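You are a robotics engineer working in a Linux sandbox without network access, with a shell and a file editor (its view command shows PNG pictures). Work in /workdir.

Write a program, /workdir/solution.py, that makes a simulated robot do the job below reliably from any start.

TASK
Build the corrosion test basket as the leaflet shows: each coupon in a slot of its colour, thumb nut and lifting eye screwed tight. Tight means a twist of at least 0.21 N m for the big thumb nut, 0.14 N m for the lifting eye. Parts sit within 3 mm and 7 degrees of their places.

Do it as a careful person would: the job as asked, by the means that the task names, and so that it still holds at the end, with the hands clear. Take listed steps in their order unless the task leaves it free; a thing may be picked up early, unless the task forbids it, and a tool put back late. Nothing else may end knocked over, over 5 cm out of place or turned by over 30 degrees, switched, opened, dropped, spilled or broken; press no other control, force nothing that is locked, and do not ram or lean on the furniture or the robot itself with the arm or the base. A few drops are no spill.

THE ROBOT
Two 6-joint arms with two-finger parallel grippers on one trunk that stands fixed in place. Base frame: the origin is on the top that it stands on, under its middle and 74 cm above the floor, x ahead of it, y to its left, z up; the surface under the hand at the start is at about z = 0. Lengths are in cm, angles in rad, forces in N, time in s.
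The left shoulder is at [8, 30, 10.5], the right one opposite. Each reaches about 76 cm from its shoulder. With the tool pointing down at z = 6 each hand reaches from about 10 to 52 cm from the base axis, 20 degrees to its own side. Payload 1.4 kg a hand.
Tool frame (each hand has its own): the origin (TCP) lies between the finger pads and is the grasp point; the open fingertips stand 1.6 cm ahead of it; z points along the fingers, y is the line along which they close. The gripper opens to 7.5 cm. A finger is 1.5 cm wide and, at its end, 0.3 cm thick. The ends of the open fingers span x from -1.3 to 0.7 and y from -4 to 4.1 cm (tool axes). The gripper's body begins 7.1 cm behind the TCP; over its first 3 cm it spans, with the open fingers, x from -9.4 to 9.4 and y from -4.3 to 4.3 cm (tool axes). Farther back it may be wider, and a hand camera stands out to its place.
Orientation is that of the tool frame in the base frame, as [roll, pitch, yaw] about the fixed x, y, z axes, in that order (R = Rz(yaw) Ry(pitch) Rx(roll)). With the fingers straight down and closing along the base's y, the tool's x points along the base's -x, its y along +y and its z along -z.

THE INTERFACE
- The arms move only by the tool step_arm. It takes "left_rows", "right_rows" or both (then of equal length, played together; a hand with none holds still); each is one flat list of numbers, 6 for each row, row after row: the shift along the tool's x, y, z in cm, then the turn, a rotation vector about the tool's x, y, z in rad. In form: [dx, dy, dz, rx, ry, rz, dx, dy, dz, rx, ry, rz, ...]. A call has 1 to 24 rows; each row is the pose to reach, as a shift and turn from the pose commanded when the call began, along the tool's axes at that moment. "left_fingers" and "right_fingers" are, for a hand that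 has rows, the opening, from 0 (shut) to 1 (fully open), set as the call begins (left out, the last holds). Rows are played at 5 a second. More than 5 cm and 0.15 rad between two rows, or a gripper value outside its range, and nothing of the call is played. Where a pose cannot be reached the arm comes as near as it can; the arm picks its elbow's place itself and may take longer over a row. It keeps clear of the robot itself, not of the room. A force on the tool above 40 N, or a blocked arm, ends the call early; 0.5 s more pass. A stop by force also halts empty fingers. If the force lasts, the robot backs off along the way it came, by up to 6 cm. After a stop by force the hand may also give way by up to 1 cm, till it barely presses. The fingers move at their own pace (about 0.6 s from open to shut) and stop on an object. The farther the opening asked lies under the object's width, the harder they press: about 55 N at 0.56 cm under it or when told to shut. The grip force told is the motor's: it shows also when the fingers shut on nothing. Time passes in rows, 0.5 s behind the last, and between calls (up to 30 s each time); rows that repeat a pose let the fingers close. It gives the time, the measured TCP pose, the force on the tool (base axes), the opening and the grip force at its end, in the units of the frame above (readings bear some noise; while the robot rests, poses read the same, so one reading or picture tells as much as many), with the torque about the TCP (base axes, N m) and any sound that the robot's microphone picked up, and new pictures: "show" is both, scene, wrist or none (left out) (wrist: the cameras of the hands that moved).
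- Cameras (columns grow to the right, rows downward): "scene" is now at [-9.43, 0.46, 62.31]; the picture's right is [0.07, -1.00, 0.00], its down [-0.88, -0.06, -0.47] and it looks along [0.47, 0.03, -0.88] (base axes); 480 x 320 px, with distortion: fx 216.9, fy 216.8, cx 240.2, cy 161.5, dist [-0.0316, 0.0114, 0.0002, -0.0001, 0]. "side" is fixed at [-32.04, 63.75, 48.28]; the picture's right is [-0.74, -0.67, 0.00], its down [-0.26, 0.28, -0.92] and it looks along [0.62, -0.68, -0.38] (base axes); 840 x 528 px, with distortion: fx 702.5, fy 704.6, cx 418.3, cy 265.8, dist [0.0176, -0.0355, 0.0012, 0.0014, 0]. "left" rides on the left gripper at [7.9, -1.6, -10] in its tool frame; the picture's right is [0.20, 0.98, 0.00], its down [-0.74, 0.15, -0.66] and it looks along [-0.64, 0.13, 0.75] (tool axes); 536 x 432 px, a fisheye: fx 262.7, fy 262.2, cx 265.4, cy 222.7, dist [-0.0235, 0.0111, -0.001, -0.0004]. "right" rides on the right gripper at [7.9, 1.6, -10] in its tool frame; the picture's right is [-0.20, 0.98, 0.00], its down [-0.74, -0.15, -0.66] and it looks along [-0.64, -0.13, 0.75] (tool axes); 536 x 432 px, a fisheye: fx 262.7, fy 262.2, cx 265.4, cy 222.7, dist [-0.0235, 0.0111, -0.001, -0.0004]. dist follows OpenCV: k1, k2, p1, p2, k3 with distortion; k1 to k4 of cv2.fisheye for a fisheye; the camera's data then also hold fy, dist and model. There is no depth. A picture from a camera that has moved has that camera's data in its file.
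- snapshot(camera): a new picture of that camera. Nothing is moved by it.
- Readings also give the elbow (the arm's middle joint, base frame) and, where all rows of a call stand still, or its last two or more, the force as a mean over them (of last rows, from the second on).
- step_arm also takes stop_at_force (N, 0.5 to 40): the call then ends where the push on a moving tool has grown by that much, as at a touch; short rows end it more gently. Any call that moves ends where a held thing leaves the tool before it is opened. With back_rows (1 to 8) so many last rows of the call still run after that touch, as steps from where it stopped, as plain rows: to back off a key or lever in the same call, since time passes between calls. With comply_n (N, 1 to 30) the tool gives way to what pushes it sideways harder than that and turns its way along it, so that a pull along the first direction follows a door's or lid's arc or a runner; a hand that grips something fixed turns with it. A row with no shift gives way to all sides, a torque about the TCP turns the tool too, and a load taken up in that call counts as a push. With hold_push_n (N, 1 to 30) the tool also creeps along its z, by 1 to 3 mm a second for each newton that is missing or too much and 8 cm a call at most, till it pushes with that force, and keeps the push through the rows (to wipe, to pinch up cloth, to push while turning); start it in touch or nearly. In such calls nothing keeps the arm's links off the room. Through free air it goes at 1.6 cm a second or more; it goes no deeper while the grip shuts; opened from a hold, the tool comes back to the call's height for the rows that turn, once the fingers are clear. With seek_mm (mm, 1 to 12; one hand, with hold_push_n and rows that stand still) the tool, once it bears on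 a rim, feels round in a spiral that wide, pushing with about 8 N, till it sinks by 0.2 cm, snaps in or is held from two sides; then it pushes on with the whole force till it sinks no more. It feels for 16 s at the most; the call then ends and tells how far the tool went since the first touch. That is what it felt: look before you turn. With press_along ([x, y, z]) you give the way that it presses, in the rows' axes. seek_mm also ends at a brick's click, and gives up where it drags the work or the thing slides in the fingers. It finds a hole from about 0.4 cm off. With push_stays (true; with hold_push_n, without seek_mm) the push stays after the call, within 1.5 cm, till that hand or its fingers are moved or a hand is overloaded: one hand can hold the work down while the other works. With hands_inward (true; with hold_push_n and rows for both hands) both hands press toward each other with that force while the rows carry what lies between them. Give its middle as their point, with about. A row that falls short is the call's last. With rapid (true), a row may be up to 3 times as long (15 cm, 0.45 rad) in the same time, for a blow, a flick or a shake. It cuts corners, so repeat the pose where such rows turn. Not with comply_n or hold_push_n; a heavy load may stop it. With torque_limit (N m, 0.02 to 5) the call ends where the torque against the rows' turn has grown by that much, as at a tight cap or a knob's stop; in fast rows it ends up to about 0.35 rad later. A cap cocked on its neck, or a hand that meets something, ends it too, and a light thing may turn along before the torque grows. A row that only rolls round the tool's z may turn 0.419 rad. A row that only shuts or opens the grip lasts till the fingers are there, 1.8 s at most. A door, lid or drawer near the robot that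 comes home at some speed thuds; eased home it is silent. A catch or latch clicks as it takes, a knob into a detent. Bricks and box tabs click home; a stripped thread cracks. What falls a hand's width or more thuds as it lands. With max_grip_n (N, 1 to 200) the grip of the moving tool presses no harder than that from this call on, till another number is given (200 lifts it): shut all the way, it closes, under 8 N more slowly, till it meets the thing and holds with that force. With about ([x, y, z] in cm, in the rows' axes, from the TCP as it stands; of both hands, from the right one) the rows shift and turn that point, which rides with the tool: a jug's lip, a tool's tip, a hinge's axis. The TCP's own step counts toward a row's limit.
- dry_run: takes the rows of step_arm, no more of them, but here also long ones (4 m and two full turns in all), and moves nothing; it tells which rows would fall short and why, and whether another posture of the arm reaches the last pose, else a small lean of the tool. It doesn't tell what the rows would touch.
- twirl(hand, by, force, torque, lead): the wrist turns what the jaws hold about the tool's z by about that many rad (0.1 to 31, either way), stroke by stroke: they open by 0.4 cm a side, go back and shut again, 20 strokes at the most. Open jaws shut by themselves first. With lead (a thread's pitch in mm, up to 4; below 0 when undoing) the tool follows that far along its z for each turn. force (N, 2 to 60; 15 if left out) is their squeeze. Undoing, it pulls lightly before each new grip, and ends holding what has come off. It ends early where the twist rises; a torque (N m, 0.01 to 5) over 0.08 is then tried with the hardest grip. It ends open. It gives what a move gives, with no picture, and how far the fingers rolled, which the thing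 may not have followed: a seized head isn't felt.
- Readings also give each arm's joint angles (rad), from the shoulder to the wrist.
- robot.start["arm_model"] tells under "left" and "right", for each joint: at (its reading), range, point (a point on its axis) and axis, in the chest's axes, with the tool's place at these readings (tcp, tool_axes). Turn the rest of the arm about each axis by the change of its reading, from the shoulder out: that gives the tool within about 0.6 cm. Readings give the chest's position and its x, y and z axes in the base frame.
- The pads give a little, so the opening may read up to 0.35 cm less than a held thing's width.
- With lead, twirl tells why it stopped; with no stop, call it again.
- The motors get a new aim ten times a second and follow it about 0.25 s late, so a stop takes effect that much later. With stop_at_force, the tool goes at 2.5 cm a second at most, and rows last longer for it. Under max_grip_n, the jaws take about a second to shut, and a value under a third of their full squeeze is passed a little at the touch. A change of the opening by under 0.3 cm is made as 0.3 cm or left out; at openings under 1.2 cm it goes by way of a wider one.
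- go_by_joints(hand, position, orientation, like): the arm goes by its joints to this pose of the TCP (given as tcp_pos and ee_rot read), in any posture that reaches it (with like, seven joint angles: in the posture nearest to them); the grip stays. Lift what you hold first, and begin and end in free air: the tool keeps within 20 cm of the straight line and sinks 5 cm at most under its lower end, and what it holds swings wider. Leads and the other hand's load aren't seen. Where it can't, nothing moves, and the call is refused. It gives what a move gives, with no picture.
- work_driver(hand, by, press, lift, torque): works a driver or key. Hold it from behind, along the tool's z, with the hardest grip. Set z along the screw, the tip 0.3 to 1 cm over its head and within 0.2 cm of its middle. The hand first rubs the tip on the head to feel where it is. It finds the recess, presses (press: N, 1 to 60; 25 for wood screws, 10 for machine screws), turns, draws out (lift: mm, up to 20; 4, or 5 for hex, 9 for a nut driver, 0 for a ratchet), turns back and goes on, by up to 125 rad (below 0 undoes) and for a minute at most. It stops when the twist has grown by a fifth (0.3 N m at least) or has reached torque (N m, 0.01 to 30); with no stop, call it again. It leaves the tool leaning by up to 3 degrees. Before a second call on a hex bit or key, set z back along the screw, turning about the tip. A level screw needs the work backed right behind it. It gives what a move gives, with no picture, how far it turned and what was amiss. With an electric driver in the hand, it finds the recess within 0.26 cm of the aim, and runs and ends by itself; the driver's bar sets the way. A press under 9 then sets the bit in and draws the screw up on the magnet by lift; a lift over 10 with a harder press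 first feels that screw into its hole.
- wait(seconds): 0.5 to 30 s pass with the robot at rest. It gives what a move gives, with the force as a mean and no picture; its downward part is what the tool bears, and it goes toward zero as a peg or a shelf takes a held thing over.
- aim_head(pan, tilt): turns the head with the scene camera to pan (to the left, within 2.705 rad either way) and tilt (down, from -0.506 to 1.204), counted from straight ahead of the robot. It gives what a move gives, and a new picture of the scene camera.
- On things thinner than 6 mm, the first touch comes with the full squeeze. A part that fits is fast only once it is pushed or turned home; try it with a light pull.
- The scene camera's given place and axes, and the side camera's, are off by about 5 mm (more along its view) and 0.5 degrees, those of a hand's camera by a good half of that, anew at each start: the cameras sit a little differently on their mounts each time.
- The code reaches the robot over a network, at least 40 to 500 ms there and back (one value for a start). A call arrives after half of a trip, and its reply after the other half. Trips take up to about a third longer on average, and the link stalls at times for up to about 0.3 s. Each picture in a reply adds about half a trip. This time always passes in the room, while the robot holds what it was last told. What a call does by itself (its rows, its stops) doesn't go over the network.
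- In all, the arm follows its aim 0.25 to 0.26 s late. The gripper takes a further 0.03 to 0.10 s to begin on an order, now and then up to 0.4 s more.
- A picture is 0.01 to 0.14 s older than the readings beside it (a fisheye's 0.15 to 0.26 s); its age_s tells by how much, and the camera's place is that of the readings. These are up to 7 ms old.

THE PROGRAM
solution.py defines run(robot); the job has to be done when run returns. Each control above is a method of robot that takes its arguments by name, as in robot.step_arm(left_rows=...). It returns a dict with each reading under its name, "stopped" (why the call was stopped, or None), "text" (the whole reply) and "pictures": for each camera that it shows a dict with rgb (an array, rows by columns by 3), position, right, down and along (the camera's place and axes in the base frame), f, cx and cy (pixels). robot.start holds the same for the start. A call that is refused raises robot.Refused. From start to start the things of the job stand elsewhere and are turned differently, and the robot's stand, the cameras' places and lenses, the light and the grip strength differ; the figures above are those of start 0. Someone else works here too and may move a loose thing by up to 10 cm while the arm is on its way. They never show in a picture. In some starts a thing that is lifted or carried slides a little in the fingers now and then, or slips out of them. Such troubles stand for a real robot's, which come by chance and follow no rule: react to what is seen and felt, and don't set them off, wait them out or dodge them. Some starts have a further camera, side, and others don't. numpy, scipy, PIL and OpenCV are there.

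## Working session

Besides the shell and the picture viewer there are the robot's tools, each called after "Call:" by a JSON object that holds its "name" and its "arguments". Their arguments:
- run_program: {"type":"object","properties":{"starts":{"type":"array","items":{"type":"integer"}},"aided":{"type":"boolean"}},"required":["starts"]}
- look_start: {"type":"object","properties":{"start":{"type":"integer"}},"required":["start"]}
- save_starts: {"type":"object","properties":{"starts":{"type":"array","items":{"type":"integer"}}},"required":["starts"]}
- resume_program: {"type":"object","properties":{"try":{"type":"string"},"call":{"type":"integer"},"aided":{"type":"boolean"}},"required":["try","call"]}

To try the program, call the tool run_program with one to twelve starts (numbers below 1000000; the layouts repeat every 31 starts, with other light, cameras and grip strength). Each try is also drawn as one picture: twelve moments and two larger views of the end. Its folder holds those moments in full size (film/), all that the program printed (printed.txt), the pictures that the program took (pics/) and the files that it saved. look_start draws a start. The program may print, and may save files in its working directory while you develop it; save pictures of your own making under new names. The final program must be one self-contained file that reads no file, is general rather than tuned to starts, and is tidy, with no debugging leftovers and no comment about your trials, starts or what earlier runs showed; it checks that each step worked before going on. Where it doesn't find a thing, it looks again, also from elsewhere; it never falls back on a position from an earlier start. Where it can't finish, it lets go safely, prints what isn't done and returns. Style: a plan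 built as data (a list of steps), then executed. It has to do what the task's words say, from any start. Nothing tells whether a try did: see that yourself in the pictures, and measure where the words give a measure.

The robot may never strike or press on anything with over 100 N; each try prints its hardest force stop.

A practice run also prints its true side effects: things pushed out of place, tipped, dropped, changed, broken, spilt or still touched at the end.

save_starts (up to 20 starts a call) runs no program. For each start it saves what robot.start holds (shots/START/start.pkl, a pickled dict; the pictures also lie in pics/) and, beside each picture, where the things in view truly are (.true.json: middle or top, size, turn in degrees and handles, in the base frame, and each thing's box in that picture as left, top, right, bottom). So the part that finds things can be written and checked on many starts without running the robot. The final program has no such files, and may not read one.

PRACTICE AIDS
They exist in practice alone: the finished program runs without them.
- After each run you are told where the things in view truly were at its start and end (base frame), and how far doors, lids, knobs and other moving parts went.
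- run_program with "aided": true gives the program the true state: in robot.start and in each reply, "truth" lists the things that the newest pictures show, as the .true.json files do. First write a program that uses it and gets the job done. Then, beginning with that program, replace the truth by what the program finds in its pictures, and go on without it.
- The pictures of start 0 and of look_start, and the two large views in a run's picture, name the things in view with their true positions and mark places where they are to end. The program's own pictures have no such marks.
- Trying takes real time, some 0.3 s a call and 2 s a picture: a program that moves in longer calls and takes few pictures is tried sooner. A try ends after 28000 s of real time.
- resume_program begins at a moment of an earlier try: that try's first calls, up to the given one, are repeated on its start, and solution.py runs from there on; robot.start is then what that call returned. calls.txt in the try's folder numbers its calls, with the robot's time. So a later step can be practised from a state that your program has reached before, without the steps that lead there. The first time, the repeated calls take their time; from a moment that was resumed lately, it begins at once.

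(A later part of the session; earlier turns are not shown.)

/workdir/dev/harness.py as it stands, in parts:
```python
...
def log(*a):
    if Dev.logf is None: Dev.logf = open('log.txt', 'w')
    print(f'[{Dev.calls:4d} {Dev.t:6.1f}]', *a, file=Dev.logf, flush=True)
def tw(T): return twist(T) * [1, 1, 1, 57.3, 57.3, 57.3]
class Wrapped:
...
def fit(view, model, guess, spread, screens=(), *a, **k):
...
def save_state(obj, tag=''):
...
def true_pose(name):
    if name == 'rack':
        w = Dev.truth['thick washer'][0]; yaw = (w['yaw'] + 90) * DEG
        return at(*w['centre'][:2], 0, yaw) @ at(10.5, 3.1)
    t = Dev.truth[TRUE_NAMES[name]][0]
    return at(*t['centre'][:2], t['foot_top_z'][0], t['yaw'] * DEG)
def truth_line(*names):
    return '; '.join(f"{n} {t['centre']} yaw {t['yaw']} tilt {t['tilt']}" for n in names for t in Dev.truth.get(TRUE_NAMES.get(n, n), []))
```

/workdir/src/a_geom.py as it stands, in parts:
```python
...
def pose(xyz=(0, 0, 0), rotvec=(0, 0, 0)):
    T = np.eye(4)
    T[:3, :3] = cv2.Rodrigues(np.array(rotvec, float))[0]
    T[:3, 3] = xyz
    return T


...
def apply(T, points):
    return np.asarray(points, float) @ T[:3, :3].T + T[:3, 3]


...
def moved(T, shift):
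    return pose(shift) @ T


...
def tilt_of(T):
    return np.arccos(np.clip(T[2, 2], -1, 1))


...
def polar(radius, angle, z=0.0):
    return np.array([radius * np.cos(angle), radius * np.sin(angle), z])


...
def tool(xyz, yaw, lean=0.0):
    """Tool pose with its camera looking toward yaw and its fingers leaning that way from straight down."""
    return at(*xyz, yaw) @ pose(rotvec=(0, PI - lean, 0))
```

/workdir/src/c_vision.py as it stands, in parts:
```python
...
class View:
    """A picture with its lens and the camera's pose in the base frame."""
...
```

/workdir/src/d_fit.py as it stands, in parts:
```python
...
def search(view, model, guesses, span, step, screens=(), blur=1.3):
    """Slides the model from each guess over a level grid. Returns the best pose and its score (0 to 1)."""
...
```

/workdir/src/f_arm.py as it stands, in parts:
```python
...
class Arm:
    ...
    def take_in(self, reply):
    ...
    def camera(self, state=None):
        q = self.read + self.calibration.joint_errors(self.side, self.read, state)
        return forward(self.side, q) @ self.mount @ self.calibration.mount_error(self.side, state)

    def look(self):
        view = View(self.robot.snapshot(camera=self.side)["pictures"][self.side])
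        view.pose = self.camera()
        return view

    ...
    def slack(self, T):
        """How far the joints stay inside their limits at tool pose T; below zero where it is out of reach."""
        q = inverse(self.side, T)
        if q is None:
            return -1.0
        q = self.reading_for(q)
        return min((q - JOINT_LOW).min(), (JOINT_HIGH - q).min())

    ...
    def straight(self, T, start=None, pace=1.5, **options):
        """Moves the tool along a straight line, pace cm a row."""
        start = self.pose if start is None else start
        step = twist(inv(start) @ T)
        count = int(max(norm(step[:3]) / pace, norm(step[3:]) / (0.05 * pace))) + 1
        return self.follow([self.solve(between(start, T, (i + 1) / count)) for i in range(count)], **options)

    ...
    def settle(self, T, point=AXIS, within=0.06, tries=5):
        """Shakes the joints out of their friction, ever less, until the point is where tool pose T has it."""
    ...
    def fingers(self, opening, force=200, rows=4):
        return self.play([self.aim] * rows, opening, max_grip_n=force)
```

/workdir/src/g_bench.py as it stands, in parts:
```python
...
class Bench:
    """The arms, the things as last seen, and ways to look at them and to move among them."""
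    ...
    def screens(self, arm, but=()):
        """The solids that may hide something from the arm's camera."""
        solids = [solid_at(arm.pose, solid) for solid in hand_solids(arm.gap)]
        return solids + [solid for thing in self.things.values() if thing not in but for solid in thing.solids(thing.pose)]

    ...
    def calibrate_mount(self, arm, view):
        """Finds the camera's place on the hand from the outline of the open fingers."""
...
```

```bash
cd /workdir && cat src/g_bench.py dev/harness.py tools/build.sh tools/fits.py tools/mont.py dev/viz.py; python3 tools/tab.py
```

```text
# ---------------------------------------------------------------- what is on the bench

RACK_SEATS = {
    **{f"{metal} coupon {i // 3 + 1}": ("coupon", at(4.2 * i - 10.5, 3.1, 0.4, PI / 2))
       for i, metal in enumerate(("copper", "brass", "steel") * 2)},
    **{f"guard rod {i + 1}": ("guard", at(2.1 + 4.2 * i, -3.1, 0.4)) for i in range(3)},
    "washer": ("washer", at(-10.5, -3.1, 2.8)),
}
FIXTURES = [(*cylinder(200, -5, 0), 0), (*cylinder(6.3, 0, 5.5), 0), (*cylinder(4.8, 0, 14), 0),
            (*cylinder(4.0, 0, 60, -2.0), 0)] + [(*cylinder(5.5, 0, 16, x, y), 0) for x, y, _ in SHOULDERS.values()]


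class Bench:
    """The arms, the things as last seen, and ways to look at them and to move among them."""

    def __init__(self, robot):
        self.robot = robot
        self.calibration = Calibration()
        self.arms = {side: Arm(robot, side, self.calibration) for side in SHOULDERS}
        self.things = {}
        self.furniture = list(FIXTURES)
        self.random = np.random.default_rng(0)

    def add(self, name, T):
        """Notes a thing that stands on the bench."""
        thing = self.things.setdefault(name, Thing(name, name, T))
        thing.local, thing.bearer = T, None
        if name in Calibration.LANDMARKS:
            self.calibration.put(name, T)
        if name == "rack" and "washer" not in self.things:
            self.things.update({part: Thing(part, kind, seat, thing) for part, (kind, seat) in RACK_SEATS.items()})

    def borne_by(self, bearer):
        return [thing for thing in self.things.values() if thing.bearer is bearer]

    def family(self, thing):
        return [thing] + [member for child in self.borne_by(thing) for member in self.family(child)]

    def load_of(self, arm):
        return [member for held in self.borne_by(arm) for member in self.family(held)]

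    # ------------------------------------------------------------ seeing

    def screens(self, arm, but=()):
        """The solids that may hide something from the arm's camera."""
        solids = [solid_at(arm.pose, solid) for solid in hand_solids(arm.gap)]
        return solids + [solid for thing in self.things.values() if thing not in but for solid in thing.solids(thing.pose)]

    def joint_model(self, root, shown):
        """The edges of the shown members of root's family, in root's axes; any member may hide another."""
        back = inv(root.pose)
        members = [(member, back @ member.pose) for member in self.family(root)]

        def model(eye):
            edges = []
            for member, T in members:
                if member in shown:
                    own = placed(T, member.edges(apply(inv(T), eye)))
                    others = [solid for other, S in members if other is not member for solid in other.solids(S)]
                    lifted = own[:, :3] + 0.12 * UP
                    edges.append(own[~hidden(eye, lifted, others, 0.08)])
            return np.concatenate(edges)
        return model

    def calibrate_mount(self, arm, view):
        """Finds the camera's place on the hand from the outline of the open fingers."""
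        edges, screens = finger_edges(arm.gap), []
        camera = lambda state: arm.mount @ self.calibration.mount_error(arm.side, state)
        guess = view.pose @ inv(camera(None))
        found = fit(view, lambda eye: edges, guess, [0.3, 0.3, 0.3, 0.004, 0.004, 0.004], screens, (9, 7, 5, 3, 2, 1.5, 1.5))
        if found.share < 0.7:
            return False
        noise = np.diag(np.square([0.02, 0.01, 0.03, 0.003, 0.003, 0.003]))
        self.calibration.update(lambda state: inv(camera(state)), self.calibration.slots[arm.side][9:],
                                inv(view.pose) @ found.pose, found.information, noise)
        view.pose = arm.camera()
        return True

    def sight(self, arm, view, name, span=0.0, yaws=(0.0,)):
        """Fits a landmark in the view and lets the calibration learn from it.

        Returns its pose as this posture of the arm sees it, which is the one to aim at, or None."""
        thing, calibration = self.things[name], self.calibration
        family = self.family(thing)
        shown = family if name == "rack" else [t for t in family if t.kind in ("foot", "carrier", "keeper")]
        model, screens = self.joint_model(thing, shown), self.screens(arm, family)
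        predict = lambda state: inv(arm.camera(state)) @ calibration.landmark(name, state)
        slots = np.r_[calibration.slots[arm.side], calibration.slots[name]]
        J = calibration.jacobian(predict, slots)
        spread = np.sqrt(np.diag(J @ calibration.covariance @ J.T + 4 * calibration.PLAY))
        guess = calibration.landmark(name)
        heights = (0.0,) if spread[2] < 0.3 else (-1.5 * spread[2], 0.0, 1.5 * spread[2])
        guesses = [guess @ at(0, 0, z, yaw) for z in heights for yaw in yaws]
        span = max(span, 2.5 * spread[:2].max())
        guess, _ = search(view, model, guesses, span, max(0.12, span / 18), screens)
        reaches = (3, 2, 1.5, 1.5) if spread[3:].max() < 0.012 and len(yaws) == 1 else (8, 6, 5, 4, 3, 2, 1.5, 1.5)
        found = fit(view, model, guess, np.maximum(spread, [0.5, 0.5, 0, 0, 0, 0.05]), screens, reaches)
        if found.share < 0.6 or found.count < 30:
            return None
        seen = inv(view.pose) @ found.pose
        if not calibration.update(predict, slots, seen, found.information, calibration.PLAY):
            calibration.put(name, found.pose)
            if not calibration.update(predict, slots, seen, found.information, calibration.PLAY):
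                return None
        for landmark in Calibration.LANDMARKS:
            if landmark in self.things and self.things[landmark].bearer is None:
                self.things[landmark].local = calibration.landmark(landmark)
        view.pose = arm.camera()
        return view.pose @ seen

    # ------------------------------------------------------------ keeping clear

    def obstacles(self, arm, but=()):
        moving = self.load_of(arm) + list(but)
        blocks = [row for thing in self.things.values() if thing not in moving for row in thing.blocks()]
        for other in self.arms.values():
            if other is not arm:
                for x, y, z in apply(other.pose, [(0, 0, -2), (-4.4, 0, -9), (-4.4, 0, -20), (7, 0, -11)]):
                    blocks.append((*cylinder(6, z - 5, z + 6, x, y), 0))
        return np.array(self.furniture + blocks)

    def balls(self, arm, gap=None):
        """The hand and what it holds as balls in the tool's axes."""
        balls = [hand_balls(arm.side, arm.gap if gap is None else gap)]
        for thing in self.load_of(arm):
            own = thing.balls()
            balls.append(np.c_[apply(inv(arm.pose) @ thing.pose, own[:, :3]), own[:, 3]])
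        return np.concatenate(balls)

    @staticmethod
    def clearances(poses, balls, blocks):
        poses = np.asarray(poses)
        points = np.einsum("nij,kj->nki", poses[:, :3, :3], balls[:, :3]) + poses[:, None, :3, 3]
        return (distances(points, blocks).min(2) - balls[:, 3]).min(1)

    def route(self, arm, goal, gap=None, margin=2.0):
        """Joint angles to pass on the way to the tool pose goal: straight there, or by way of places higher up."""
        balls, blocks = self.balls(arm, gap), self.obstacles(arm)
        first, last = arm.joints, arm.solve(goal)
        ends = forward(arm.side, [first, last])
        room = self.clearances(ends, balls, blocks)

        def free(a, b):
            count = int(norm((b - a) * [45, 45, 40, 25, 20, 14]) / 1.2) + 2
            poses = forward(arm.side, np.linspace(a, b, count))
            away = np.linalg.norm(poses[:, None, :3, 3] - ends[:, :3, 3], axis=2)
            needed = np.minimum(margin, (room - 0.25 + 0.2 * away).min(1))
            return all((self.clearances(poses[i::4], balls, blocks) >= needed[i::4]).all() for i in range(min(4, count)))

        def above(T, q, rise):
            for lean in (0, 10, 20, 30, 45, 60):
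                raised = moved(T, rise * UP)
                raised[:3, :3] = pose(rotvec=polar(lean * DEG, q[0] - PI / 2))[:3, :3] @ T[:3, :3]
                if arm.slack(raised) > 0.05:
                    return [inverse(arm.side, raised)]
            return []

        def anywhere(q):
            turn = q[0] + self.random.normal(0, 0.3)
            place = SHOULDERS[arm.side] + polar(self.random.uniform(18, 42), turn, self.random.uniform(8, 22))
            T = tool(place, turn + self.random.uniform(-1, 1), self.random.uniform(0.3, 0.9))
            return [inverse(arm.side, T)] if arm.slack(T) > 0.05 else []

        if free(first, last):
            return [last]
        outs, ins = [first], [last]
        for rise in (2, 4, 7, 11, 16, 22) + (None,) * 40:
            for near, far, T in ((outs, ins, ends[0]), (ins, outs, ends[1])):
                for q in above(T, near[0], rise) if rise else anywhere(near[0]):
                    parents = [i for i, p in enumerate(near) if free(np.ravel(p)[-6:], q)][:1]
                    if not parents:
                        continue
                    near.append(np.r_[near[parents[0]], q])
                    for other in far:
                        if free(q, other[-6:]):
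                            a, b = (near[-1], other) if near is outs else (other, near[-1])
                            return list(a.reshape(-1, 6)[1:]) + list(b.reshape(-1, 6)[::-1])
        raise Trouble(f"the {arm.side} arm finds no free way")

    def go(self, arm, goal, opening=None):
        """Brings the tool to the pose goal, clear of everything."""
        gap = None if opening is None else max(opening, arm.gap)
        path, last = [], arm.joints
        for q in self.route(arm, goal, gap):
            count = int(norm((q - last) * [45, 45, 40, 25, 20, 14]) / 5.0) + 2
            path += list(last + np.outer(0.5 - 0.5 * np.cos(np.arange(1, count + 1) * PI / count), q - last))
            last = q
        stopped = arm.follow(path, opening=opening)
        if stopped:
            raise Trouble(f"the {arm.side} arm was stopped on its way: {stopped}")




# ======== development harness (not part of the final program) ========
import os, pickle, time, traceback, sys
from PIL import Image
np.set_printoptions(precision=2, suppress=True, linewidth=170)
class Dev:
    calls = 0; t = 0; truth = {}; n = 0; logf = None; reply = None
def log(*a):
    if Dev.logf is None: Dev.logf = open('log.txt', 'w')
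    print(f'[{Dev.calls:4d} {Dev.t:6.1f}]', *a, file=Dev.logf, flush=True)
def tw(T): return twist(T) * [1, 1, 1, 57.3, 57.3, 57.3]
class Wrapped:
    def __init__(s, robot): s.r = robot; s.start = robot.start; s.Refused = robot.Refused; s.note(robot.start)
    def note(s, r):
        Dev.t = r.get('time_s', Dev.t); Dev.reply = r
        for t in r.get('truth') or []: Dev.truth.setdefault(t['name'], []); 
        if r.get('truth'):
            for n in {t['name'] for t in r['truth']}: Dev.truth[n] = [t for t in r['truth'] if t['name'] == n]
    def __getattr__(s, name):
        def call(**kw):
            r = getattr(s.r, name)(**kw); Dev.calls += 1; s.note(r)
            extra = [l for l in r['text'].split('\n') if not any(l.startswith(p) for p in ('time_s', 'left_', 'right_', 'chest', 'head', 'left joints', 'right joints', 'pictures', 'truth'))]
            if r.get('stopped') or (extra and name != 'snapshot'): log('  !', name, r.get('stopped'), '|', ' / '.join(extra)[:500])
            return r
        return call
_fit = fit
def fit(view, model, guess, spread, screens=(), *a, **k):
    f = _fit(view, model, guess, spread, screens, *a, **k)
    who = sys._getframe(1); label = who.f_code.co_name + '_' + str(who.f_locals.get('name') or getattr(who.f_locals.get('thing'), 'name', '')).replace(' ', '')
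    Dev.n += 1
    log(f'  fit{Dev.n} {label} share {f.share:.2f} n {f.count} moved', tw(inv(guess) @ f.pose))
    try:
        e = placed(inv(view.pose) @ f.pose, visible_edges(view, model, f.pose, screens))
        uv, _, off, h = find_edges(view, e, 1.5)
        lo = np.maximum(uv.min(0) - 20, 0).astype(int); hi = np.minimum(uv.max(0) + 20, view.rgb.shape[1::-1]).astype(int)
        sc = min(8, 520 / max(hi - lo))
        im = cv2.resize(view.rgb[lo[1]:hi[1], lo[0]:hi[0]].astype(np.uint8), None, fx=sc, fy=sc, interpolation=cv2.INTER_CUBIC)
        for p, ok in zip(uv, (h > 5) & (abs(off) < .6)):
            q = (p - lo + .5) * sc - .5
            cv2.circle(im, (int(q[0] * 16), int(q[1] * 16)), 18, (0, 255, 0) if ok else (255, 0, 255), -1, cv2.LINE_AA, 4)
        cv2.putText(im, f'{Dev.n} {label}', (3, 14), 0, .5, (255, 255, 0), 1)
        os.makedirs('fits', exist_ok=True); Image.fromarray(im).save(f'fits/{Dev.n:03d}.jpg', quality=88)
    except Exception as ex: log('  no overlay', ex)
    return f
class _P(pickle.Pickler):
    def persistent_id(s, o): return 'robot' if isinstance(o, Wrapped) else None
def save_state(obj, tag=''):
    os.makedirs('states', exist_ok=True)
    state = obj
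    with open(f'states/{Dev.calls}.pkl', 'wb') as f:
        class P(_P):
            def reducer_override(s, o):
                if isinstance(o, type) or type(o).__name__ == 'function':
                    if globals().get(o.__name__) is o and o.__name__ != '_lookup' and o.__module__ == __name__: return (getattr, (_NS, o.__name__))
                return NotImplemented
            def persistent_id(s, o): return 'robot' if isinstance(o, Wrapped) else 'ns' if o is _NS else None
        P(f).dump((obj, Dev.calls))
    log('STATE', Dev.calls, tag)
class _NSC:
    def __getattr__(s, n): return globals()[n]
_NS = _NSC()
def load_state(path, robot):
    class U(pickle.Unpickler):
        def persistent_load(s, pid): return robot if pid == 'robot' else _NS
    obj, Dev.calls = U(open(path, 'rb')).load()
    return obj
TRUE_NAMES = {'foot': 'basket foot', 'carrier': 'slotted carrier', 'keeper': 'keeper disc', 'sleeve': 'spacer sleeve', 'nut': 'big thumb nut', 'eye': 'lifting eye', 'washer': 'thick washer'}
def true_pose(name):
    if name == 'rack':
        w = Dev.truth['thick washer'][0]; yaw = (w['yaw'] + 90) * DEG
        return at(*w['centre'][:2], 0, yaw) @ at(10.5, 3.1)
    t = Dev.truth[TRUE_NAMES[name]][0]
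    return at(*t['centre'][:2], t['foot_top_z'][0], t['yaw'] * DEG)
def truth_line(*names):
    return '; '.join(f"{n} {t['centre']} yaw {t['yaw']} tilt {t['tilt']}" for n in names for t in Dev.truth.get(TRUE_NAMES.get(n, n), []))
#!/bin/bash
# build.sh [dev files...]
cd /workdir; cat src/*.py > solution.py
if [ $# -gt 0 ]; then cat dev/harness.py "$@" >> solution.py; fi
python3 -c "import ast;ast.parse(open('/workdir/solution.py').read())"
import sys,glob
from PIL import Image
run=sorted(glob.glob(f'/workdir/runs/*{sys.argv[1]}*'))[-1]; ids=[]
for a in sys.argv[2:]:
    ids+=list(range(int(a.split('-')[0]),int(a.split('-')[-1])+1))
import os
ims=[Image.open(f'{run}/fits/{i:03d}.jpg') for i in ids if os.path.exists(f'{run}/fits/{i:03d}.jpg')]
S=400 if len(ims)>6 else 520; cols=4 if len(ims)>6 else 3
for i in ims: i.thumbnail((S,S))
rows=[ims[k:k+cols] for k in range(0,len(ims),cols)]
W=Image.new('RGB',(max(sum(i.width for i in r) for r in rows),sum(max(i.height for i in r) for r in rows))); y=0
for r in rows:
    x=0
    for i in r: W.paste(i,(x,y)); x+=i.width
    y+=max(i.height for i in r)
W.save('/workdir/scratch/a.png')
import sys
from PIL import Image
# usage: mont.py out cols scale x0,y0,x1,y1|- files...
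out,cols,sc,box=sys.argv[1],int(sys.argv[2]),float(sys.argv[3]),sys.argv[4]
ims=[Image.open(f).convert('RGB') for f in sys.argv[5:]]
if box!='-': ims=[i.crop(tuple(map(int,box.split(',')))) for i in ims]
ims=[i.resize((int(i.width*sc),int(i.height*sc)),Image.BICUBIC) for i in ims]
w=max(i.width for i in ims);h=max(i.height for i in ims)
W=Image.new('RGB',(w*cols,h*((len(ims)+cols-1)//cols)))
for k,i in enumerate(ims): W.paste(i,(w*(k%cols),h*(k//cols)))
W.save(out)
from PIL import Image
def overlay(view,edges_cam,box=None,sc=4,found=None):
    uv=view.pixels(edges_cam[:,:3])
    if box is None:
        lo=np.maximum(uv.min(0)-15,0).astype(int); hi=np.minimum(uv.max(0)+15,view.rgb.shape[1::-1]).astype(int); box=(*lo,*hi)
    im=view.rgb[box[1]:box[3],box[0]:box[2]].clip(0,255).astype(np.uint8)
    im=cv2.resize(im,None,fx=sc,fy=sc,interpolation=cv2.INTER_CUBIC)
    for i,p in enumerate(uv):
        q=(p-box[:2]+0.5)*sc-0.5
        cv2.circle(im,(int(q[0]*16),int(q[1]*16)),20,(0,255,0) if found is None or found[i] else (255,0,255),-1,cv2.LINE_AA,4)
    return im
def sheet(ims,path,cols=3,maxw=1700):
    h=max(i.shape[0] for i in ims); w=max(i.shape[1] for i in ims); cols=min(cols,len(ims))
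    W=np.zeros((h*((len(ims)+cols-1)//cols),w*cols,3),np.uint8)
    for k,i in enumerate(ims): W[h*(k//cols):h*(k//cols)+i.shape[0],w*(k%cols):w*(k%cols)+i.shape[1]]=i
    s=min(1,maxw/W.shape[1],1300/W.shape[0])
    Image.fromarray(cv2.resize(W,None,fx=s,fy=s,interpolation=cv2.INTER_AREA)).save(path)
 0 F ( 16.5,  8.7|  83) C ( 27.5, 26.7|  87) K ( 41.9, 24.7|-100) S ( 23.6,-25.2| 103) N ( 39.6,-28.3| 125) E ( 28.5,  1.8|-168) W ( 23.2,-19.5| -89) cbscbs 16 4
 1 F ( 21.1, 18.2| -76) C ( 41.5, 16.2| -55) K ( 47.9, 35.9| 127) S ( 37.0,-21.5|-148) N ( 38.9,-29.8|-137) E (  9.9, -0.6| 122) W ( 23.8, -9.9|-101) cbscbs 16 4
 2 F ( 43.4,  4.0|  70) C ( 25.3, 33.2|  -2) K ( 38.5, 33.0|-179) S ( 33.1, 12.0|-122) N ( 17.0, 17.6|-173) E ( 26.4, 19.0| -17) W ( 20.7,-16.0| -85) cbscbs 16 4
 3 F ( 25.1, -2.0|  87) C ( 20.8, 18.8|-108) K ( 40.1, 25.0|  38) S ( 48.1,  4.7| -55) N ( 44.6, -5.8| -91) E ( 35.5,-34.6| -84) W ( 20.3,-23.1| -86) cbscbs 16 4
 4 F ( 22.8, -2.5| 101) C ( 10.5, 14.7|-101) K ( 35.5, 18.8|-167) S ( 49.0,-31.1|-115) N ( 17.2,-24.9| -39) E ( 43.1, -6.8| 171) W ( 25.7,-24.7| -93) cbscbs 16 4
 5 F ( 22.0,  9.7| 177) C ( 23.8, 29.4| 120) K ( 43.3, 32.2| -77) S ( 16.9, -7.2|-116) N ( 36.3, 11.4|  60) E ( 18.8,-12.8|  -1) W ( 27.7,-14.4| -90) cbscbs 16 4
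 6 F ( 11.6, 11.1|-179) C ( 22.5, 27.3| -85) K ( 39.5, 24.0|  73) S ( 21.5,  0.3|  26) N ( 44.6, 12.0|-178) E ( 44.7,-24.2|  -5) W ( 24.0,-12.5| -93) cbscbs 16 4
 7 F ( 25.0,  2.0| 177) C ( 18.4, 19.9| 110) K ( 39.5, 11.8|   5) S ( 18.9,-10.4| 125) N ( 36.6,  0.9|  57) E ( 29.4, 13.2|-167) W ( 24.6,-16.7| -89) cbscbs 16 4
 8 F ( 25.6, 16.1| -91) C ( 25.1, 32.1|  70) K ( 41.4,  5.4|  77) S ( 27.6,  0.3| -85) N ( 39.1, 28.3| 166) E ( 16.5,  5.4| -70) W ( 13.3,-13.0|-114) cbscbs 16 4
 9 F ( 33.9,  2.0|  85) C ( 14.5, 13.7|-170) K ( 34.6, 20.6| -94) S ( 44.1,-25.9| -62) N ( 28.6,-29.1|  87) E (  1.4, -9.4|-137) W ( 18.7,-18.7| -90) cbscbs 16 4
10 F ( 28.6, 21.0| -97) C ( 24.8, 38.2| 125) K ( 43.7, 25.1|  -6) S ( 15.1, 15.3|-111) N ( 15.0, 11.7|-177) E ( 50.9,-13.3|  15) W ( 19.1, -2.2|-108) cbscbs 16 4
11 F ( 36.6,  0.0| 110) C ( 18.5,  9.8|  75) K ( 40.7, 25.2|-149) S ( 14.2,-10.5|  99) N ( 21.1, -7.9|   2) E ( 13.5,-21.5|  97) W ( 26.1,-20.0| -93) cbscbs 16 4
12 F ( 22.6, -7.3|-151) C ( 13.2, 12.5|  73) K ( 37.4,  9.8|-154) S ( 32.0,-38.3|  25) N ( 34.6, -4.1|  -4) E (  9.8,-13.7| -70) W ( 24.3,-33.7| -90) cbscbs 16 4
14 F ( 31.0,  3.2| 107) C ( 12.2, 13.8| 121) K ( 36.4, 20.0| -93) S ( 20.0, -0.7| 115) N (  8.8, -2.4|   0) E ( 46.5,-25.9|-171) W ( 24.8,-16.7| -89) cbscbs 16 4
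15 F ( 20.0,  8.5|  93) C ( 21.9, 30.3|-107) K ( 37.7, 18.9| -87) S ( 17.9,-11.8| -92) N (  8.3, -2.5|-176) E ( 12.4, 18.5|-100) W ( 24.8,-11.9| -80) cbscbs 16 4
16 F ( 19.4,-10.4|-172) C ( 12.9, 10.4|-171) K ( 36.1,  3.7|-106) S ( 53.7,-33.0|  73) N ( 16.0,-30.1| -97) E ( 37.0,-13.8| -56) W ( 26.0,-35.9| -84) cbscbs 16 4
17 F ( 15.2,  7.3|-159) C ( 37.9, 14.4|  -5) K ( 41.5, 37.5| 171) S ( 20.3, -7.9|  43) N (  6.1,-12.0|-110) E ( 37.4, -0.5|-111) W ( 25.9,-14.7|-107) cbscbs 16 4
18 F ( 14.4,  4.9|-147) C ( 22.4, 29.1| 115) K ( 38.0, 28.8| 168) S ( 14.1, -6.9| -74) N ( 27.0,  3.5|  55) E ( 36.1, -1.4|-128) W ( 21.0,-17.4| -85) cbscbs 16 4
19 F ( 39.8, 26.1|  13) C ( 13.0, 11.6|-163) K ( 41.4,  4.1|-170) S ( 32.7,-20.3|  22) N ( 26.1, 10.9| -75) E ( 19.0, -1.0|-143) W ( 26.1,-14.0| -89) cbscbs 16 4
20 F ( 36.7, 15.1|  73) C ( 18.2, 31.2|  89) K ( 48.9, 33.5| 131) S ( 28.1,-22.6|-156) N ( 31.5,  3.1| 129) E ( 22.6,  1.7|  57) W ( 16.9,-13.6| -87) cbscbs 16 4
21 F ( 25.5,  1.8| -77) C ( 17.9, 17.8|  82) K ( 39.9, 21.0|   1) S ( 17.6, -8.7| -90) N ( 45.8, -1.0|  35) E ( 38.0, -5.5| -30) W ( 18.6,-21.8|-118) cbscbs 16 4
22 F ( 13.1, 11.7|  86) C ( 35.2, 18.5| -91) K ( 17.7, 33.2|   2) S ( 47.4,-19.1|  16) N ( 28.7,  8.0|  79) E ( 49.2,-23.9|  93) W ( 22.0,-13.0| -90) cbscbs 16 4
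23 F ( 21.8, 14.6| -36) C ( 20.0, 32.6|-176) K ( 40.7, 24.1|-165) S ( 34.6, 10.5| -26) N ( 17.7,-20.1|  66) E ( 45.8,-24.9| -81) W ( 21.8, -7.0|-107) cbscbs 16 4
24 F ( 17.5, 10.8| -80) C ( 24.8, 30.1| 121) K ( 40.4, 20.5| -89) S ( 54.4,-14.0| 140) N ( 28.5,  5.6| 169) E ( 44.8, 36.5|  68) W ( 16.9,-17.2| -64) cbscbs 16 4
25 F ( 17.1, 11.0|  84) C ( 21.7, 29.2| 111) K ( 38.8, 30.3|  10) S ( 18.3,-14.5| 155) N ( 30.1, 15.7| -17) E ( 34.8,  5.9| -62) W ( 25.4, -8.2| -96) cbscbs 16 4
26 F ( 22.5, 20.1| -96) C ( 27.7, 41.0|  17) K ( 39.0, 25.3|-110) S ( 45.1,  9.2| -73) N ( 53.0, -6.1|-137) E ( 22.8,-11.3|  74) W ( 24.3, -3.7| -90) cbscbs 16 4
27 F ( 23.0, 14.0| 170) C ( 22.0, 30.1|-155) K ( 41.4, 31.0| -35) S ( 38.7, 12.2|   2) N ( 39.8,  6.9|  80) E ( 39.8, 18.2|  38) W ( 12.9, -9.8|-101) cbscbs 16 4
28 F ( 27.8,  6.6|-163) C ( 23.6, 29.8| 104) K ( 43.4, 22.7| 172) S ( 47.6,  4.5| -77) N ( 28.3, 18.1| 104) E ( 11.3,  0.2|  44) W ( 24.9,-17.1| -86) cbscbs 16 4
29 F ( 36.6, 10.3|-120) C ( 14.9, 13.4|-128) K ( 34.9, 28.2| 132) S ( 49.2,  3.6| 158) N ( 54.1,-15.4| -30) E (  6.5, -6.7|-168) W ( 24.8,-19.6| -74) cbscbs 16 4
30 F ( 37.6,  9.8| 114) C ( 16.7, 10.8|-127) K ( 39.5, 37.3| 180) S ( 53.2,-12.8|  25) N ( 35.6,-22.1|-179) E ( 41.0, -1.4| -77) W ( 24.3,-13.7| -90) cbscbs 16 4
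31 F ( 16.5,  8.7|  83) C ( 27.5, 26.7|  87) K ( 41.9, 24.7|-100) S ( 23.6,-25.2| 103) N ( 39.6,-28.3| 125) E ( 28.5,  1.8|-168) W ( 23.2,-19.5| -89) cbscbs 16 4
32 F ( 21.1, 18.2| -76) C ( 41.5, 16.2| -55) K ( 47.9, 35.9| 127) S ( 37.0,-21.5|-148) N ( 38.9,-29.8|-137) E (  9.9, -0.6| 122) W ( 23.8, -9.9|-101) cbscbs 16 4
33 F ( 43.4,  4.0|  70) C ( 25.3, 33.2|  -2) K ( 38.5, 33.0|-179) S ( 33.1, 12.0|-122) N ( 17.0, 17.6|-173) E ( 26.4, 19.0| -17) W ( 20.7,-16.0| -85) cbscbs 16 4
34 F ( 25.1, -2.0|  87) C ( 20.8, 18.8|-108) K ( 40.1, 25.0|  38) S ( 48.1,  4.7| -55) N ( 44.6, -5.8| -91) E ( 35.5,-34.6| -84) W ( 20.3,-23.1| -86) cbscbs 16 4
44 F ( 22.7, -3.2|  96) C ( 19.7, 16.9|  48) K ( 43.3, 26.8|  59) S ( 37.7,-13.1| 169) N ( 15.2,-18.0| -34) E ( 38.0,  4.2|-133) W ( 23.6,-24.4|-101) cbscbs 16 4
```

View /workdir/start0/pics/000_scene.png

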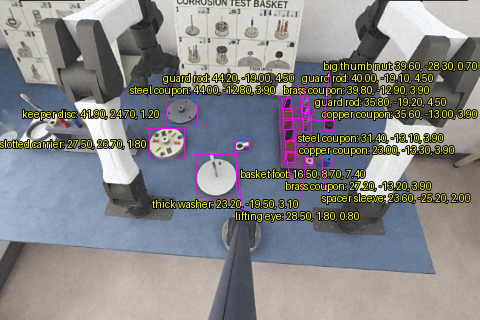

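View /workdir/start0/pics/000_side.png

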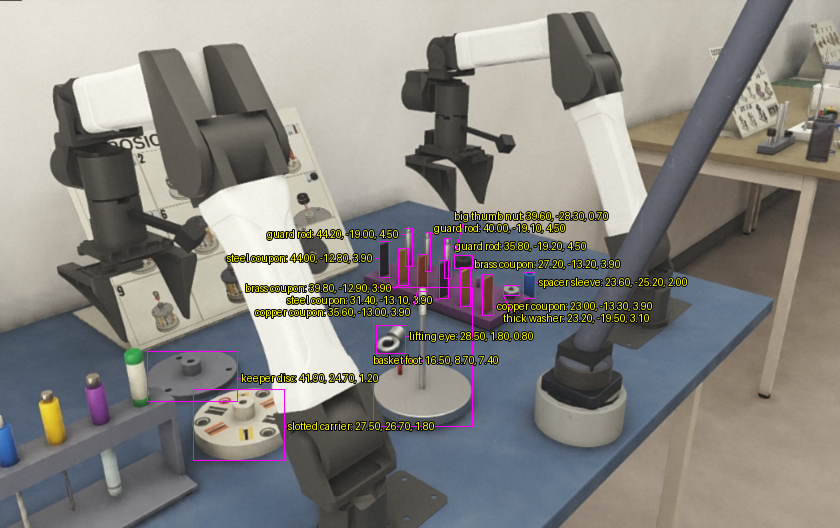

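```bash
cd /workdir && python3 -c "
import json
for t in json.load(open('shots/25/pics/000_scene.true.json')) if True else []: print(t)
" 2>&1 | head -30; ls shots/25 shots/25/pics; cat tools/tab.py; ls runs
```

```text
time_s
things
shots/25:
pics
start.pkl

shots/25/pics:
000_left.json
000_left.png
000_left.true.json
000_right.json
000_right.png
000_right.true.json
000_scene.json
000_scene.png
000_scene.true.json
000_side.json
000_side.png
000_side.true.json
import json,glob,os,pickle
import numpy as np
def truth(s):
    T={}
    for f in glob.glob(f'/workdir/shots/{s}/pics/*.true.json'):
        d=json.load(open(f))
        for t in d['things']:
            T[(t['name'],tuple(t['centre']))]={k:v for k,v in t.items() if k!='box'}
    return list(T.values())
if __name__=='__main__':
  for s in sorted(int(x) for x in os.listdir('/workdir/shots')):
    T=truth(s)
    if not T: continue
    def g(n):
        l=[t for t in T if t['name']==n]
        return ' '.join(f"({t['centre'][0]:5.1f},{t['centre'][1]:5.1f}|{t['yaw']:4.0f})" for t in l[:1]) or '      none        '
    cp=sorted([t for t in T if 'coupon' in t['name']],key=lambda t:t['centre'][0])
    st=pickle.load(open(f'/workdir/shots/{s}/start.pkl','rb'))
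    print(f'{s:2d}','F',g('basket foot'),'C',g('slotted carrier'),'K',g('keeper disc'),'S',g('spacer sleeve'),'N',g('big thumb nut'),'E',g('lifting eye'),'W',g('thick washer'),''.join(t['name'][0] for t in cp),len(T),len(st['pictures']))
002_start1
004_start3
005_start3
006_start3
007_start11
007_start30
008_start7
009_start7
010_start7
```

```bash
cd /workdir && cat > dev/x.py <<'EOF'

# ---- experiment helpers
def heading(arm, xy):
    d = np.asarray(xy)[:2] - SHOULDERS[arm.side][:2]
    return np.arctan2(d[1], d[0])
def setup(robot):
    robot = Wrapped(robot); b = Bench(robot)
    for n in ('foot', 'carrier', 'keeper', 'rack', 'sleeve', 'nut'):
        try: b.add(n, true_pose(n))
        except KeyError: log('no truth for', n)
    for side, arm in b.arms.items():
        v = View(robot.start['pictures'][side]); v.pose = arm.camera()
        log('mount', side, b.calibrate_mount(arm, v), b.calibration.state[b.calibration.slots[side]][9:])
    return robot, b
def hover(b, arm, name, z, dyaw=0, lean=0.25, back=0.0):
    p = b.things[name].pose[:3, 3]; yaw = heading(arm, p) + dyaw
    T = tool(np.r_[p[:2], z] - polar(back, yaw), yaw, lean)
    b.go(arm, T)
def sight(b, arm, name, **k):
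    v = arm.look(); T = b.sight(arm, v, name, **k)
    log('sight', name, None if T is None else tw(T), 'est', tw(b.things[name].pose), 'true', tw(true_pose(name)), 'offs', b.calibration.state[b.calibration.slots[arm.side]][:9] / DEG)
    return v, T
def small(b, arm, v, name, span=2.0):
    t = b.things[name]; scr = b.screens(arm, [t])
    g, sc = search(v, t.edges, [t.pose], span, 0.12, scr)
    f = fit(v, t.edges, g, [1, 1, 0.15, 0.01, 0.01, 0.01], scr)
    log('small', name, round(sc, 2), tw(f.pose), 'true', tw(true_pose(name)))
    t.local = f.pose
def inhand(b, arm, v, name):
    t = b.things[name]; scr = b.screens(arm, [t])
    f = fit(v, t.edges, t.pose, [.3, .3, 0.15, 0.02, 0.02, 0.01], scr, (6, 4, 3, 2, 1.5))
    t.local = inv(arm.pose) @ f.pose
    log('inhand', name, tw(pose(rotvec=(0, PI, 0)) @ t.local), 'est', tw(t.pose), truth_line(name))
def st(arm, tag=''):
    log(tag, 'pose', arm.pose[:3, 3], 'tilt', round(180 - tilt_of(arm.pose) / DEG, 1), 'F', arm.force, 'M', arm.torque, 'gap', arm.gap, 'aim-read', (arm.aim - arm.read) * 1000)
EOF
cat > dev/e5.py <<'EOF'
def run(robot):
    robot, b = setup(robot); L = b.arms['left']
    try:
        hover(b, L, 'keeper', 10, 0, 0.3, 4); sight(b, L, 'keeper', yaws=(0, .1, -.1))
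        hover(b, L, 'carrier', 10, 0.9, 0.1, 2); sight(b, L, 'carrier', yaws=(0, .1, -.1))
        hover(b, L, 'carrier', 9, -0.9, 0.5, 4); sight(b, L, 'carrier')
        hover(b, L, 'foot', 12, 0.0, 0.3, 9); sight(b, L, 'foot', yaws=(0, .1, -.1))
        hover(b, L, 'foot', 18, 0.7, 0.3, 1); sight(b, L, 'foot')
        hover(b, L, 'nut', 6, 0, 0.0); v = L.look(); small(b, L, v, 'nut')
        nut = b.things['nut']; yaw = heading(L, nut.pose[:3, 3])
        G = tool(nut.pose[:3, 3] + [0, 0, 1.75], yaw, 0)
        L.settle(moved(G, [0, 0, 2.5])); st(L, 'above'); v = L.look(); small(b, L, v, 'nut')
        G = tool(nut.pose[:3, 3] + [0, 0, 1.75], yaw, 0)
        L.straight(G, pace=0.7); st(L, 'down'); L.settle(G); st(L, 'settled')
        L.fingers(0, 25, 6); st(L, 'gripped')
        nut.local, nut.bearer = inv(L.pose) @ nut.pose, L
        L.straight(moved(G, [0, 0, 4])); v = L.look(); inhand(b, L, v, 'nut')
        foot = b.things['foot']; yaw = heading(L, foot.pose[:3, 3])
        b.go(L, tool(foot.pose[:3, 3] + [0, 0, 17.2], yaw, 0.05)); st(L, 'over rod')
        for k in range(2):
            v, F = sight(b, L, 'foot'); inhand(b, L, v, 'nut')
            T = tool([0, 0, 0], yaw, 0); T[:3, 3] = apply(F, [0, 0, ROD_TOP + 0.25]) - T[:3, :3] @ nut.local[:3, 3]
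            log('slack', L.slack(T))
            L.settle(T); st(L, 'settled')
        v, F = sight(b, L, 'foot'); inhand(b, L, v, 'nut'); log(truth_line('foot'))
        save_state(b, 'over rod')
        r = L.straight(moved(T, [0, 0, -0.8]), pace=0.15); st(L, 'pressed')
        v, F = sight(b, L, 'foot'); inhand(b, L, v, 'nut'); log(truth_line('foot'))
        save_state(b, 'pressed')
        r = robot.twirl(hand='left', by=6.3, force=15, lead=2.0); L.take_in(r); st(L, 'twirled'); log(r['text'])
        v = L.look(); log(truth_line('nut', 'foot'))
    except Exception: log(traceback.format_exc())
EOF
tools/build.sh dev/x.py dev/e5.py
```

```text
(no output)
```

Call:
{"name": "run_program", "arguments": {"starts": [25], "aided": true}}

```text
start 25: the program ran to its end; ended at 93 s after 37 calls; force stops 0; side effects: none; picture: runs/011_start25/film.png
truly, at the start (base frame, cm): basket foot middle [17.1, 11.0, 7.4], turned 84.0 degrees; slotted carrier middle [21.7, 29.2, 1.8], turned 111.0 degrees; keeper disc middle [38.8, 30.3, 1.2], turned 10.0 degrees; copper coupon middle [26.0, -2.1, 3.9], turned -96.0 degrees; brass coupon middle [42.7, -3.7, 3.9], turned -96.0 degrees; steel coupon middle [34.4, -2.9, 3.9], turned -96.0 degrees; copper coupon middle [38.5, -3.3, 3.9], turned -96.0 degrees; brass coupon middle [30.2, -2.5, 3.9], turned -96.0 degrees; steel coupon middle [46.9, -4.2, 3.9], turned -96.0 degrees; guard rod middle [37.9, -9.5, 4.5], turned -96.0 degrees; guard rod middle [42.1, -9.9, 4.5], turned -96.0 degrees; guard rod middle [46.3, -10.3, 4.5], turned -96.0 degrees; spacer sleeve middle [18.3, -14.5, 2.0], turned 155.0 degrees; thick washer middle [25.4, -8.2, 3.1], turned -96.0 degrees; big thumb nut middle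 [30.1, 15.7, 0.7], turned -17.0 degrees; lifting eye middle [34.8, 5.9, 0.8], turned -62.0 degrees
truly, at the end (base frame, cm): basket foot middle [17.1, 11.0, 7.4], turned 84.0 degrees; slotted carrier middle [13.6, 29.9, 1.8], turned 111.0 degrees; keeper disc middle [38.8, 30.3, 1.2], turned 10.0 degrees; copper coupon middle [26.0, -2.1, 3.9], turned -96.0 degrees; brass coupon middle [42.7, -3.7, 3.9], turned -96.0 degrees; steel coupon middle [34.4, -2.9, 3.9], turned -96.0 degrees; copper coupon middle [38.5, -3.3, 3.9], turned -96.0 degrees; brass coupon middle [30.2, -2.5, 3.9], turned -96.0 degrees; steel coupon middle [46.9, -4.2, 3.9], turned -96.0 degrees; guard rod middle [37.9, -9.5, 4.5], turned -96.0 degrees; guard rod middle [42.1, -9.9, 4.5], turned -96.0 degrees; guard rod middle [46.3, -10.3, 4.5], turned -96.0 degrees; spacer sleeve middle [18.3, -14.5, 2.0], turned 155.0 degrees; thick washer middle [25.4, -8.2, 3.1], turned -96.0 degrees; big thumb nut middle [17.1, 11.0, 13.5], turned -162.0 degrees; lifting eye middle [34.8, 5.9, 0.8], turned -62.0 degrees
```

```bash
cd /workdir; cat runs/011_start25/log.txt | cut -c1-330; cat runs/011_start25/printed.txt; python3 tools/fits.py 011_start25 1-16
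```

```text
[   0    0.0]   fit1 calibrate_mount_ share 1.00 n 58 moved [ 0.39 -0.01 -0.33 -0.16 -0.05  0.07]
[   0    0.0] mount left True [-0.06  0.08  0.5   0.   -0.   -0.  ]
[   0    0.0]   fit2 calibrate_mount_ share 0.98 n 57 moved [-0.32 -0.18  0.2   0.27 -0.14 -0.06]
[   0    0.0] mount right True [ 0.09 -0.1  -0.38  0.    0.    0.  ]
[   2    2.8]   fit3 sight_keeper share 0.97 n 99 moved [-0.95  0.17  1.26  1.23  1.89  2.48]
[   2    2.8] sight keeper [39.06 30.35  0.    0.02  0.03 12.39] est [39.06 30.34  0.    0.    0.   12.39] true [38.8 30.3  0.   0.   0.  10. ] offs [-0.07 -0.6  -0.3  -0.99 -0.79  0.23  0.07  0.08  0.65]
[   4    6.2]   fit4 sight_carrier share 0.12 n 26 moved [-0.27  0.34  0.24 -0.07 -0.02 -3.31]
[   4    6.2] sight carrier None est [ 21.7   29.2    0.     0.     0.   111.01] true [ 13.6   29.9    0.     0.     0.   111.01] offs [-0.07 -0.6  -0.3  -0.99 -0.79  0.23  0.07  0.08  0.65]
[   7   13.9]   fit5 sight_carrier share 0.14 n 29 moved [ 0.52  0.15  0.32  0.75 -0.16  1.93]
[   7   13.9] sight carrier None est [ 21.7   29.2    0.     0.     0.   111.01] true [ 13.6   29.9    0.     0.     0.   111.01] offs [-0.07 -0.6  -0.3  -0.99 -0.79  0.23  0.07  0.08  0.65]
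[  10   20.4]   fit6 sight_foot share 0.88 n 105 moved [-0.1   0.05 -0.03 -0.64  1.21  3.06]
[  10   20.4] sight foot [17.47 11.48 -0.01 -0.21  0.12 86.57] est [17.45 11.49  0.    0.    0.   86.54] true [17.1  11.    0.    0.    0.   84.01] offs [-0.38 -0.39  0.26 -0.75 -0.76  0.02 -0.13  0.1   0.62]
[  12   23.7]   fit7 sight_foot share 0.84 n 90 moved [-0.04  0.04  0.29 -0.42  0.23  0.38]
[  12   23.7] sight foot [17.27 11.18  0.18 -0.05 -0.02 85.06] est [17.26 11.23  0.    0.    0.   84.87] true [17.1  11.    0.    0.    0.   84.01] offs [-0.13 -0.37  0.74 -0.99 -1.44 -2.03 -0.13  0.05  0.43]
[  14   26.7]   fit8 small_nut share 1.00 n 40 moved [ 0.07  0.02 -0.02  0.   -0.13 -0.  ]
[  14   26.7] small nut 0.67 [ 30.17  15.57  -0.02  -0.02  -0.13 -17.  ] true [ 30.1  15.7   0.    0.    0.  -17. ]
[  17   35.3] above pose [30.19 15.61  4.2 ] tilt 0.2 F [-0.6 -0.1 -0.8] M [ 0.02 -0.03  0.  ] gap 7.49 aim-read [-0.9  -0.99  0.47  1.24 -2.7  -1.03]
[  18   35.3]   fit9 small_nut share 0.90 n 36 moved [ 0.05  0.01  0.04 -0.01 -0.05 -0.  ]
[  18   35.3] small nut 0.64 [ 30.1   15.45   0.01  -0.03  -0.18 -17.  ] true [ 30.1  15.7   0.    0.    0.  -17. ]
[  19   37.3] down pose [30.17 15.46  1.86] tilt 0.2 F [0.3 0.2 0.3] M [ 0.    0.01 -0.01] gap 7.49 aim-read [-0.61  0.75  3.34 -1.15 -3.96  0.36]
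[  24   51.2] settled pose [30.02 15.48  1.85] tilt 0.3 F [0.  0.1 1.6] M [ 0.04  0.01 -0.04] gap 7.49 aim-read [ -0.38   4.67   3.96 -12.5   -5.04  -0.84]
[  25   55.4] gripped pose [30.04 15.48  1.85] tilt 0.3 F [0.8 0.3 2.5] M [ 0.02  0.02 -0.04] gap 3.04 aim-read [ -0.42   3.19   5.73 -13.73  -5.05   1.19]
[  27   57.0]   fit10 inhand_nut share 0.90 n 26 moved [ 0.11  0.02  0.01 -0.12 -0.25 -0.  ]
[  27   57.0] inhand nut [ 0.18  0.05 -1.83 -0.19 -0.73 13.96] est [ 30.44  15.34   3.53  -0.46  -0.65 -16.94] nut [30.4, 15.5, 4.2] yaw -17.0 tilt 0
[  28   60.4] over rod pose [17.28 10.98 17.01] tilt 3.2 F [ 0.   1.4 -0.8] M [ 0.01 -0.03  0.02] gap 3.04 aim-read [ 3.15  2.29 -2.64  4.28 -3.2  -0.72]
[  29   60.4]   fit11 sight_foot share 0.93 n 100 moved [ 0.13  0.14  0.3  -0.33  0.1   0.15]
[  29   60.4] sight foot [17.39 10.97  0.16 -0.35 -0.06 84.68] est [17.37 10.96  0.    0.    0.   84.6 ] true [17.1  11.    0.    0.    0.   84.01] offs [-0.12  0.22  0.87 -1.38 -1.53 -2.37 -0.14 -0.02  0.32]
[  29   60.4]   fit12 inhand_nut share 0.90 n 26 moved [0.   0.   0.   0.12 0.04 0.  ]
[  29   60.4] inhand nut [ 0.18  0.05 -1.83 -0.08 -0.68 13.96] est [ 17.61  10.5   15.06  -2.53  -3.15 -45.62] nut [17.3, 10.7, 16.0] yaw -45.0 tilt 4
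[  29   60.4] slack 0.014897952526503833
[  31   66.1] settled pose [17.22 11.13 17.  ] tilt 0.3 F [-0.1  0.5 -0.8] M [-0.01  0.01  0.  ] gap 3.04 aim-read [-2.01  1.2  -3.18  4.19 -2.25  2.78]
[  32   66.1]   fit13 sight_foot share 0.89 n 91 moved [ 0.   -0.01  0.17 -0.17  0.15  0.06]
[  32   66.1] sight foot [17.44 10.85  0.11 -0.22  0.   84.6 ] est [17.43 10.85  0.    0.    0.   84.56] true [17.1  11.    0.    0.    0.   84.01] offs [-0.14  0.46  0.95 -1.53 -1.54 -2.42 -0.14 -0.06  0.25]
[  32   66.1]   fit14 inhand_nut share 0.83 n 24 moved [-0.01 -0.    0.02  0.29 -0.15  0.  ]
[  32   66.1] inhand nut [ 0.17  0.05 -1.81  0.23 -0.8  13.97] est [ 17.41  10.89  15.13  -0.52  -0.98 -45.3 ] nut [17.0, 11.1, 16.1] yaw -45.0 tilt 1
[  32   66.1] slack 0.015199457135035566
[  32   66.1] settled pose [17.28 11.02 16.94] tilt 0.3 F [-0.1  0.5 -0.8] M [-0.01  0.01  0.  ] gap 3.04 aim-read [-2.01  1.2  -3.18  4.19 -2.25  2.78]
[  33   66.1]   fit15 sight_foot share 0.90 n 91 moved [ 0.01 -0.01  0.11 -0.14  0.11  0.05]
[  33   66.1] sight foot [17.46 10.8   0.08 -0.18 -0.01 84.56] est [17.45 10.8   0.    0.    0.   84.52] true [17.1  11.    0.    0.    0.   84.01] offs [-0.15  0.58  0.99 -1.59 -1.55 -2.46 -0.14 -0.08  0.22]
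[  33   66.1]   fit16 inhand_nut share 0.69 n 20 moved [ 0.    0.01 -0.    0.19 -0.08  0.  ]
[  33   66.1] inhand nut [ 0.17  0.05 -1.81  0.43 -0.86 13.97] est [ 17.44  10.84  15.1   -0.38  -1.14 -45.34] nut [17.0, 11.1, 16.1] yaw -45.0 tilt 1
[  33   66.1] foot [17.1, 11.0, 7.4] yaw 84.0 tilt 0
[  33   66.1] STATE 33 over rod
[  34   68.5] pressed pose [17.26 11.   16.16] tilt 0.1 F [-0.3 -0.1 -0.2] M [ 0.    0.   -0.01] gap 3.04 aim-read [-1.05 -0.74 -1.25  1.62 -2.49  0.02]
[  35   68.5]   fit17 sight_foot share 0.86 n 84 moved [ 0.04  0.01  0.13 -0.13 -0.03 -0.2 ]
[  35   68.5] sight foot [17.47 10.78  0.1  -0.09 -0.09 84.23] est [17.47 10.75  0.    0.    0.   84.4 ] true [17.1  11.    0.    0.    0.   84.01] offs [-0.16  0.69  1.   -1.67 -1.57 -2.54 -0.14 -0.09  0.23]
[  35   68.5]   fit18 inhand_nut share 0.83 n 24 moved [ 0.02 -0.   -0.03  0.05 -0.39 -0.  ]
[  35   68.5] inhand nut [ 0.19  0.06 -1.85  0.52 -1.24 13.97] est [ 17.44  10.8   14.29  -0.26  -1.34 -45.15] nut [17.0, 11.1, 15.4] yaw -45.0 tilt 0
[  35   68.5] foot [17.1, 11.0, 7.4] yaw 84.0 tilt 0
[  35   68.5] STATE 35 pressed
[  36   92.8]   ! twirl the grip shut on nothing | fingers rolled: 1.92 / strokes: 2 / stopped: the grip shut on nothing
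[  36   92.8] twirled pose [17.11 10.69 16.22] tilt 0.4 F [ 0.4 -0.1  0.4] M [-0.03 -0.01  0.  ] gap 0.0 aim-read [ -165.06    95.7    -86.83    -5.88     2.46 -1061.43]
[  36   92.8] time_s: 92.8
left_tcp_pos: [17.22, 11.22, 16.45]
left_ee_rot: [3.119, 0.012, -2.901]
left_ft_force: [0.4, -0.1, 0.4]
left_mean force: [-0.04, -0.06, 0.41]
left_wrist_torque: [-0.03, -0.01, 0.0]
left_finger_gap: 0.0
left_grasp_force: 14.4
left_joint angles: [0.867, -0.115, 0.0, 1.775, 1.496, 1.592, 1.108]
left_elbow: [5.29, 30.81, 36.7]
right_tcp_pos: [39.97, -29.46, 12.05]
right_ee_rot: [3.129, -0.014, 3.138]
right_ft_force: [0.1, 1.2, -0.2]
right_mean force: [-0.04, 0.2, -0.09]
right_wrist_torque: [-0.02, 0.02, -0.03]
right_finger_gap: 7.49
right_grasp_force: 0.1
right_joint angles: [0.009, 0.452, 0.0, 1.288, 1.415, 1.559, 0.012]
right_elbow: [19.51, -29.9, 34.19]
chest position: [0.0, 0.02, 10.48]
chest axes: [[1.0, 0.0, 0.0], [0.0, 1.0, 0.0], [0.0, 0.0, 1.0]]
head pan, tilt: [0.14, 1.079]
fingers rolled: 1.92
strokes: 2
stopped: the grip shut on nothing
[  37   92.8] nut [17.1, 11.0, 13.5] yaw -162.0 tilt 0; foot [17.1, 11.0, 7.4] yaw 84.0 tilt 0
```

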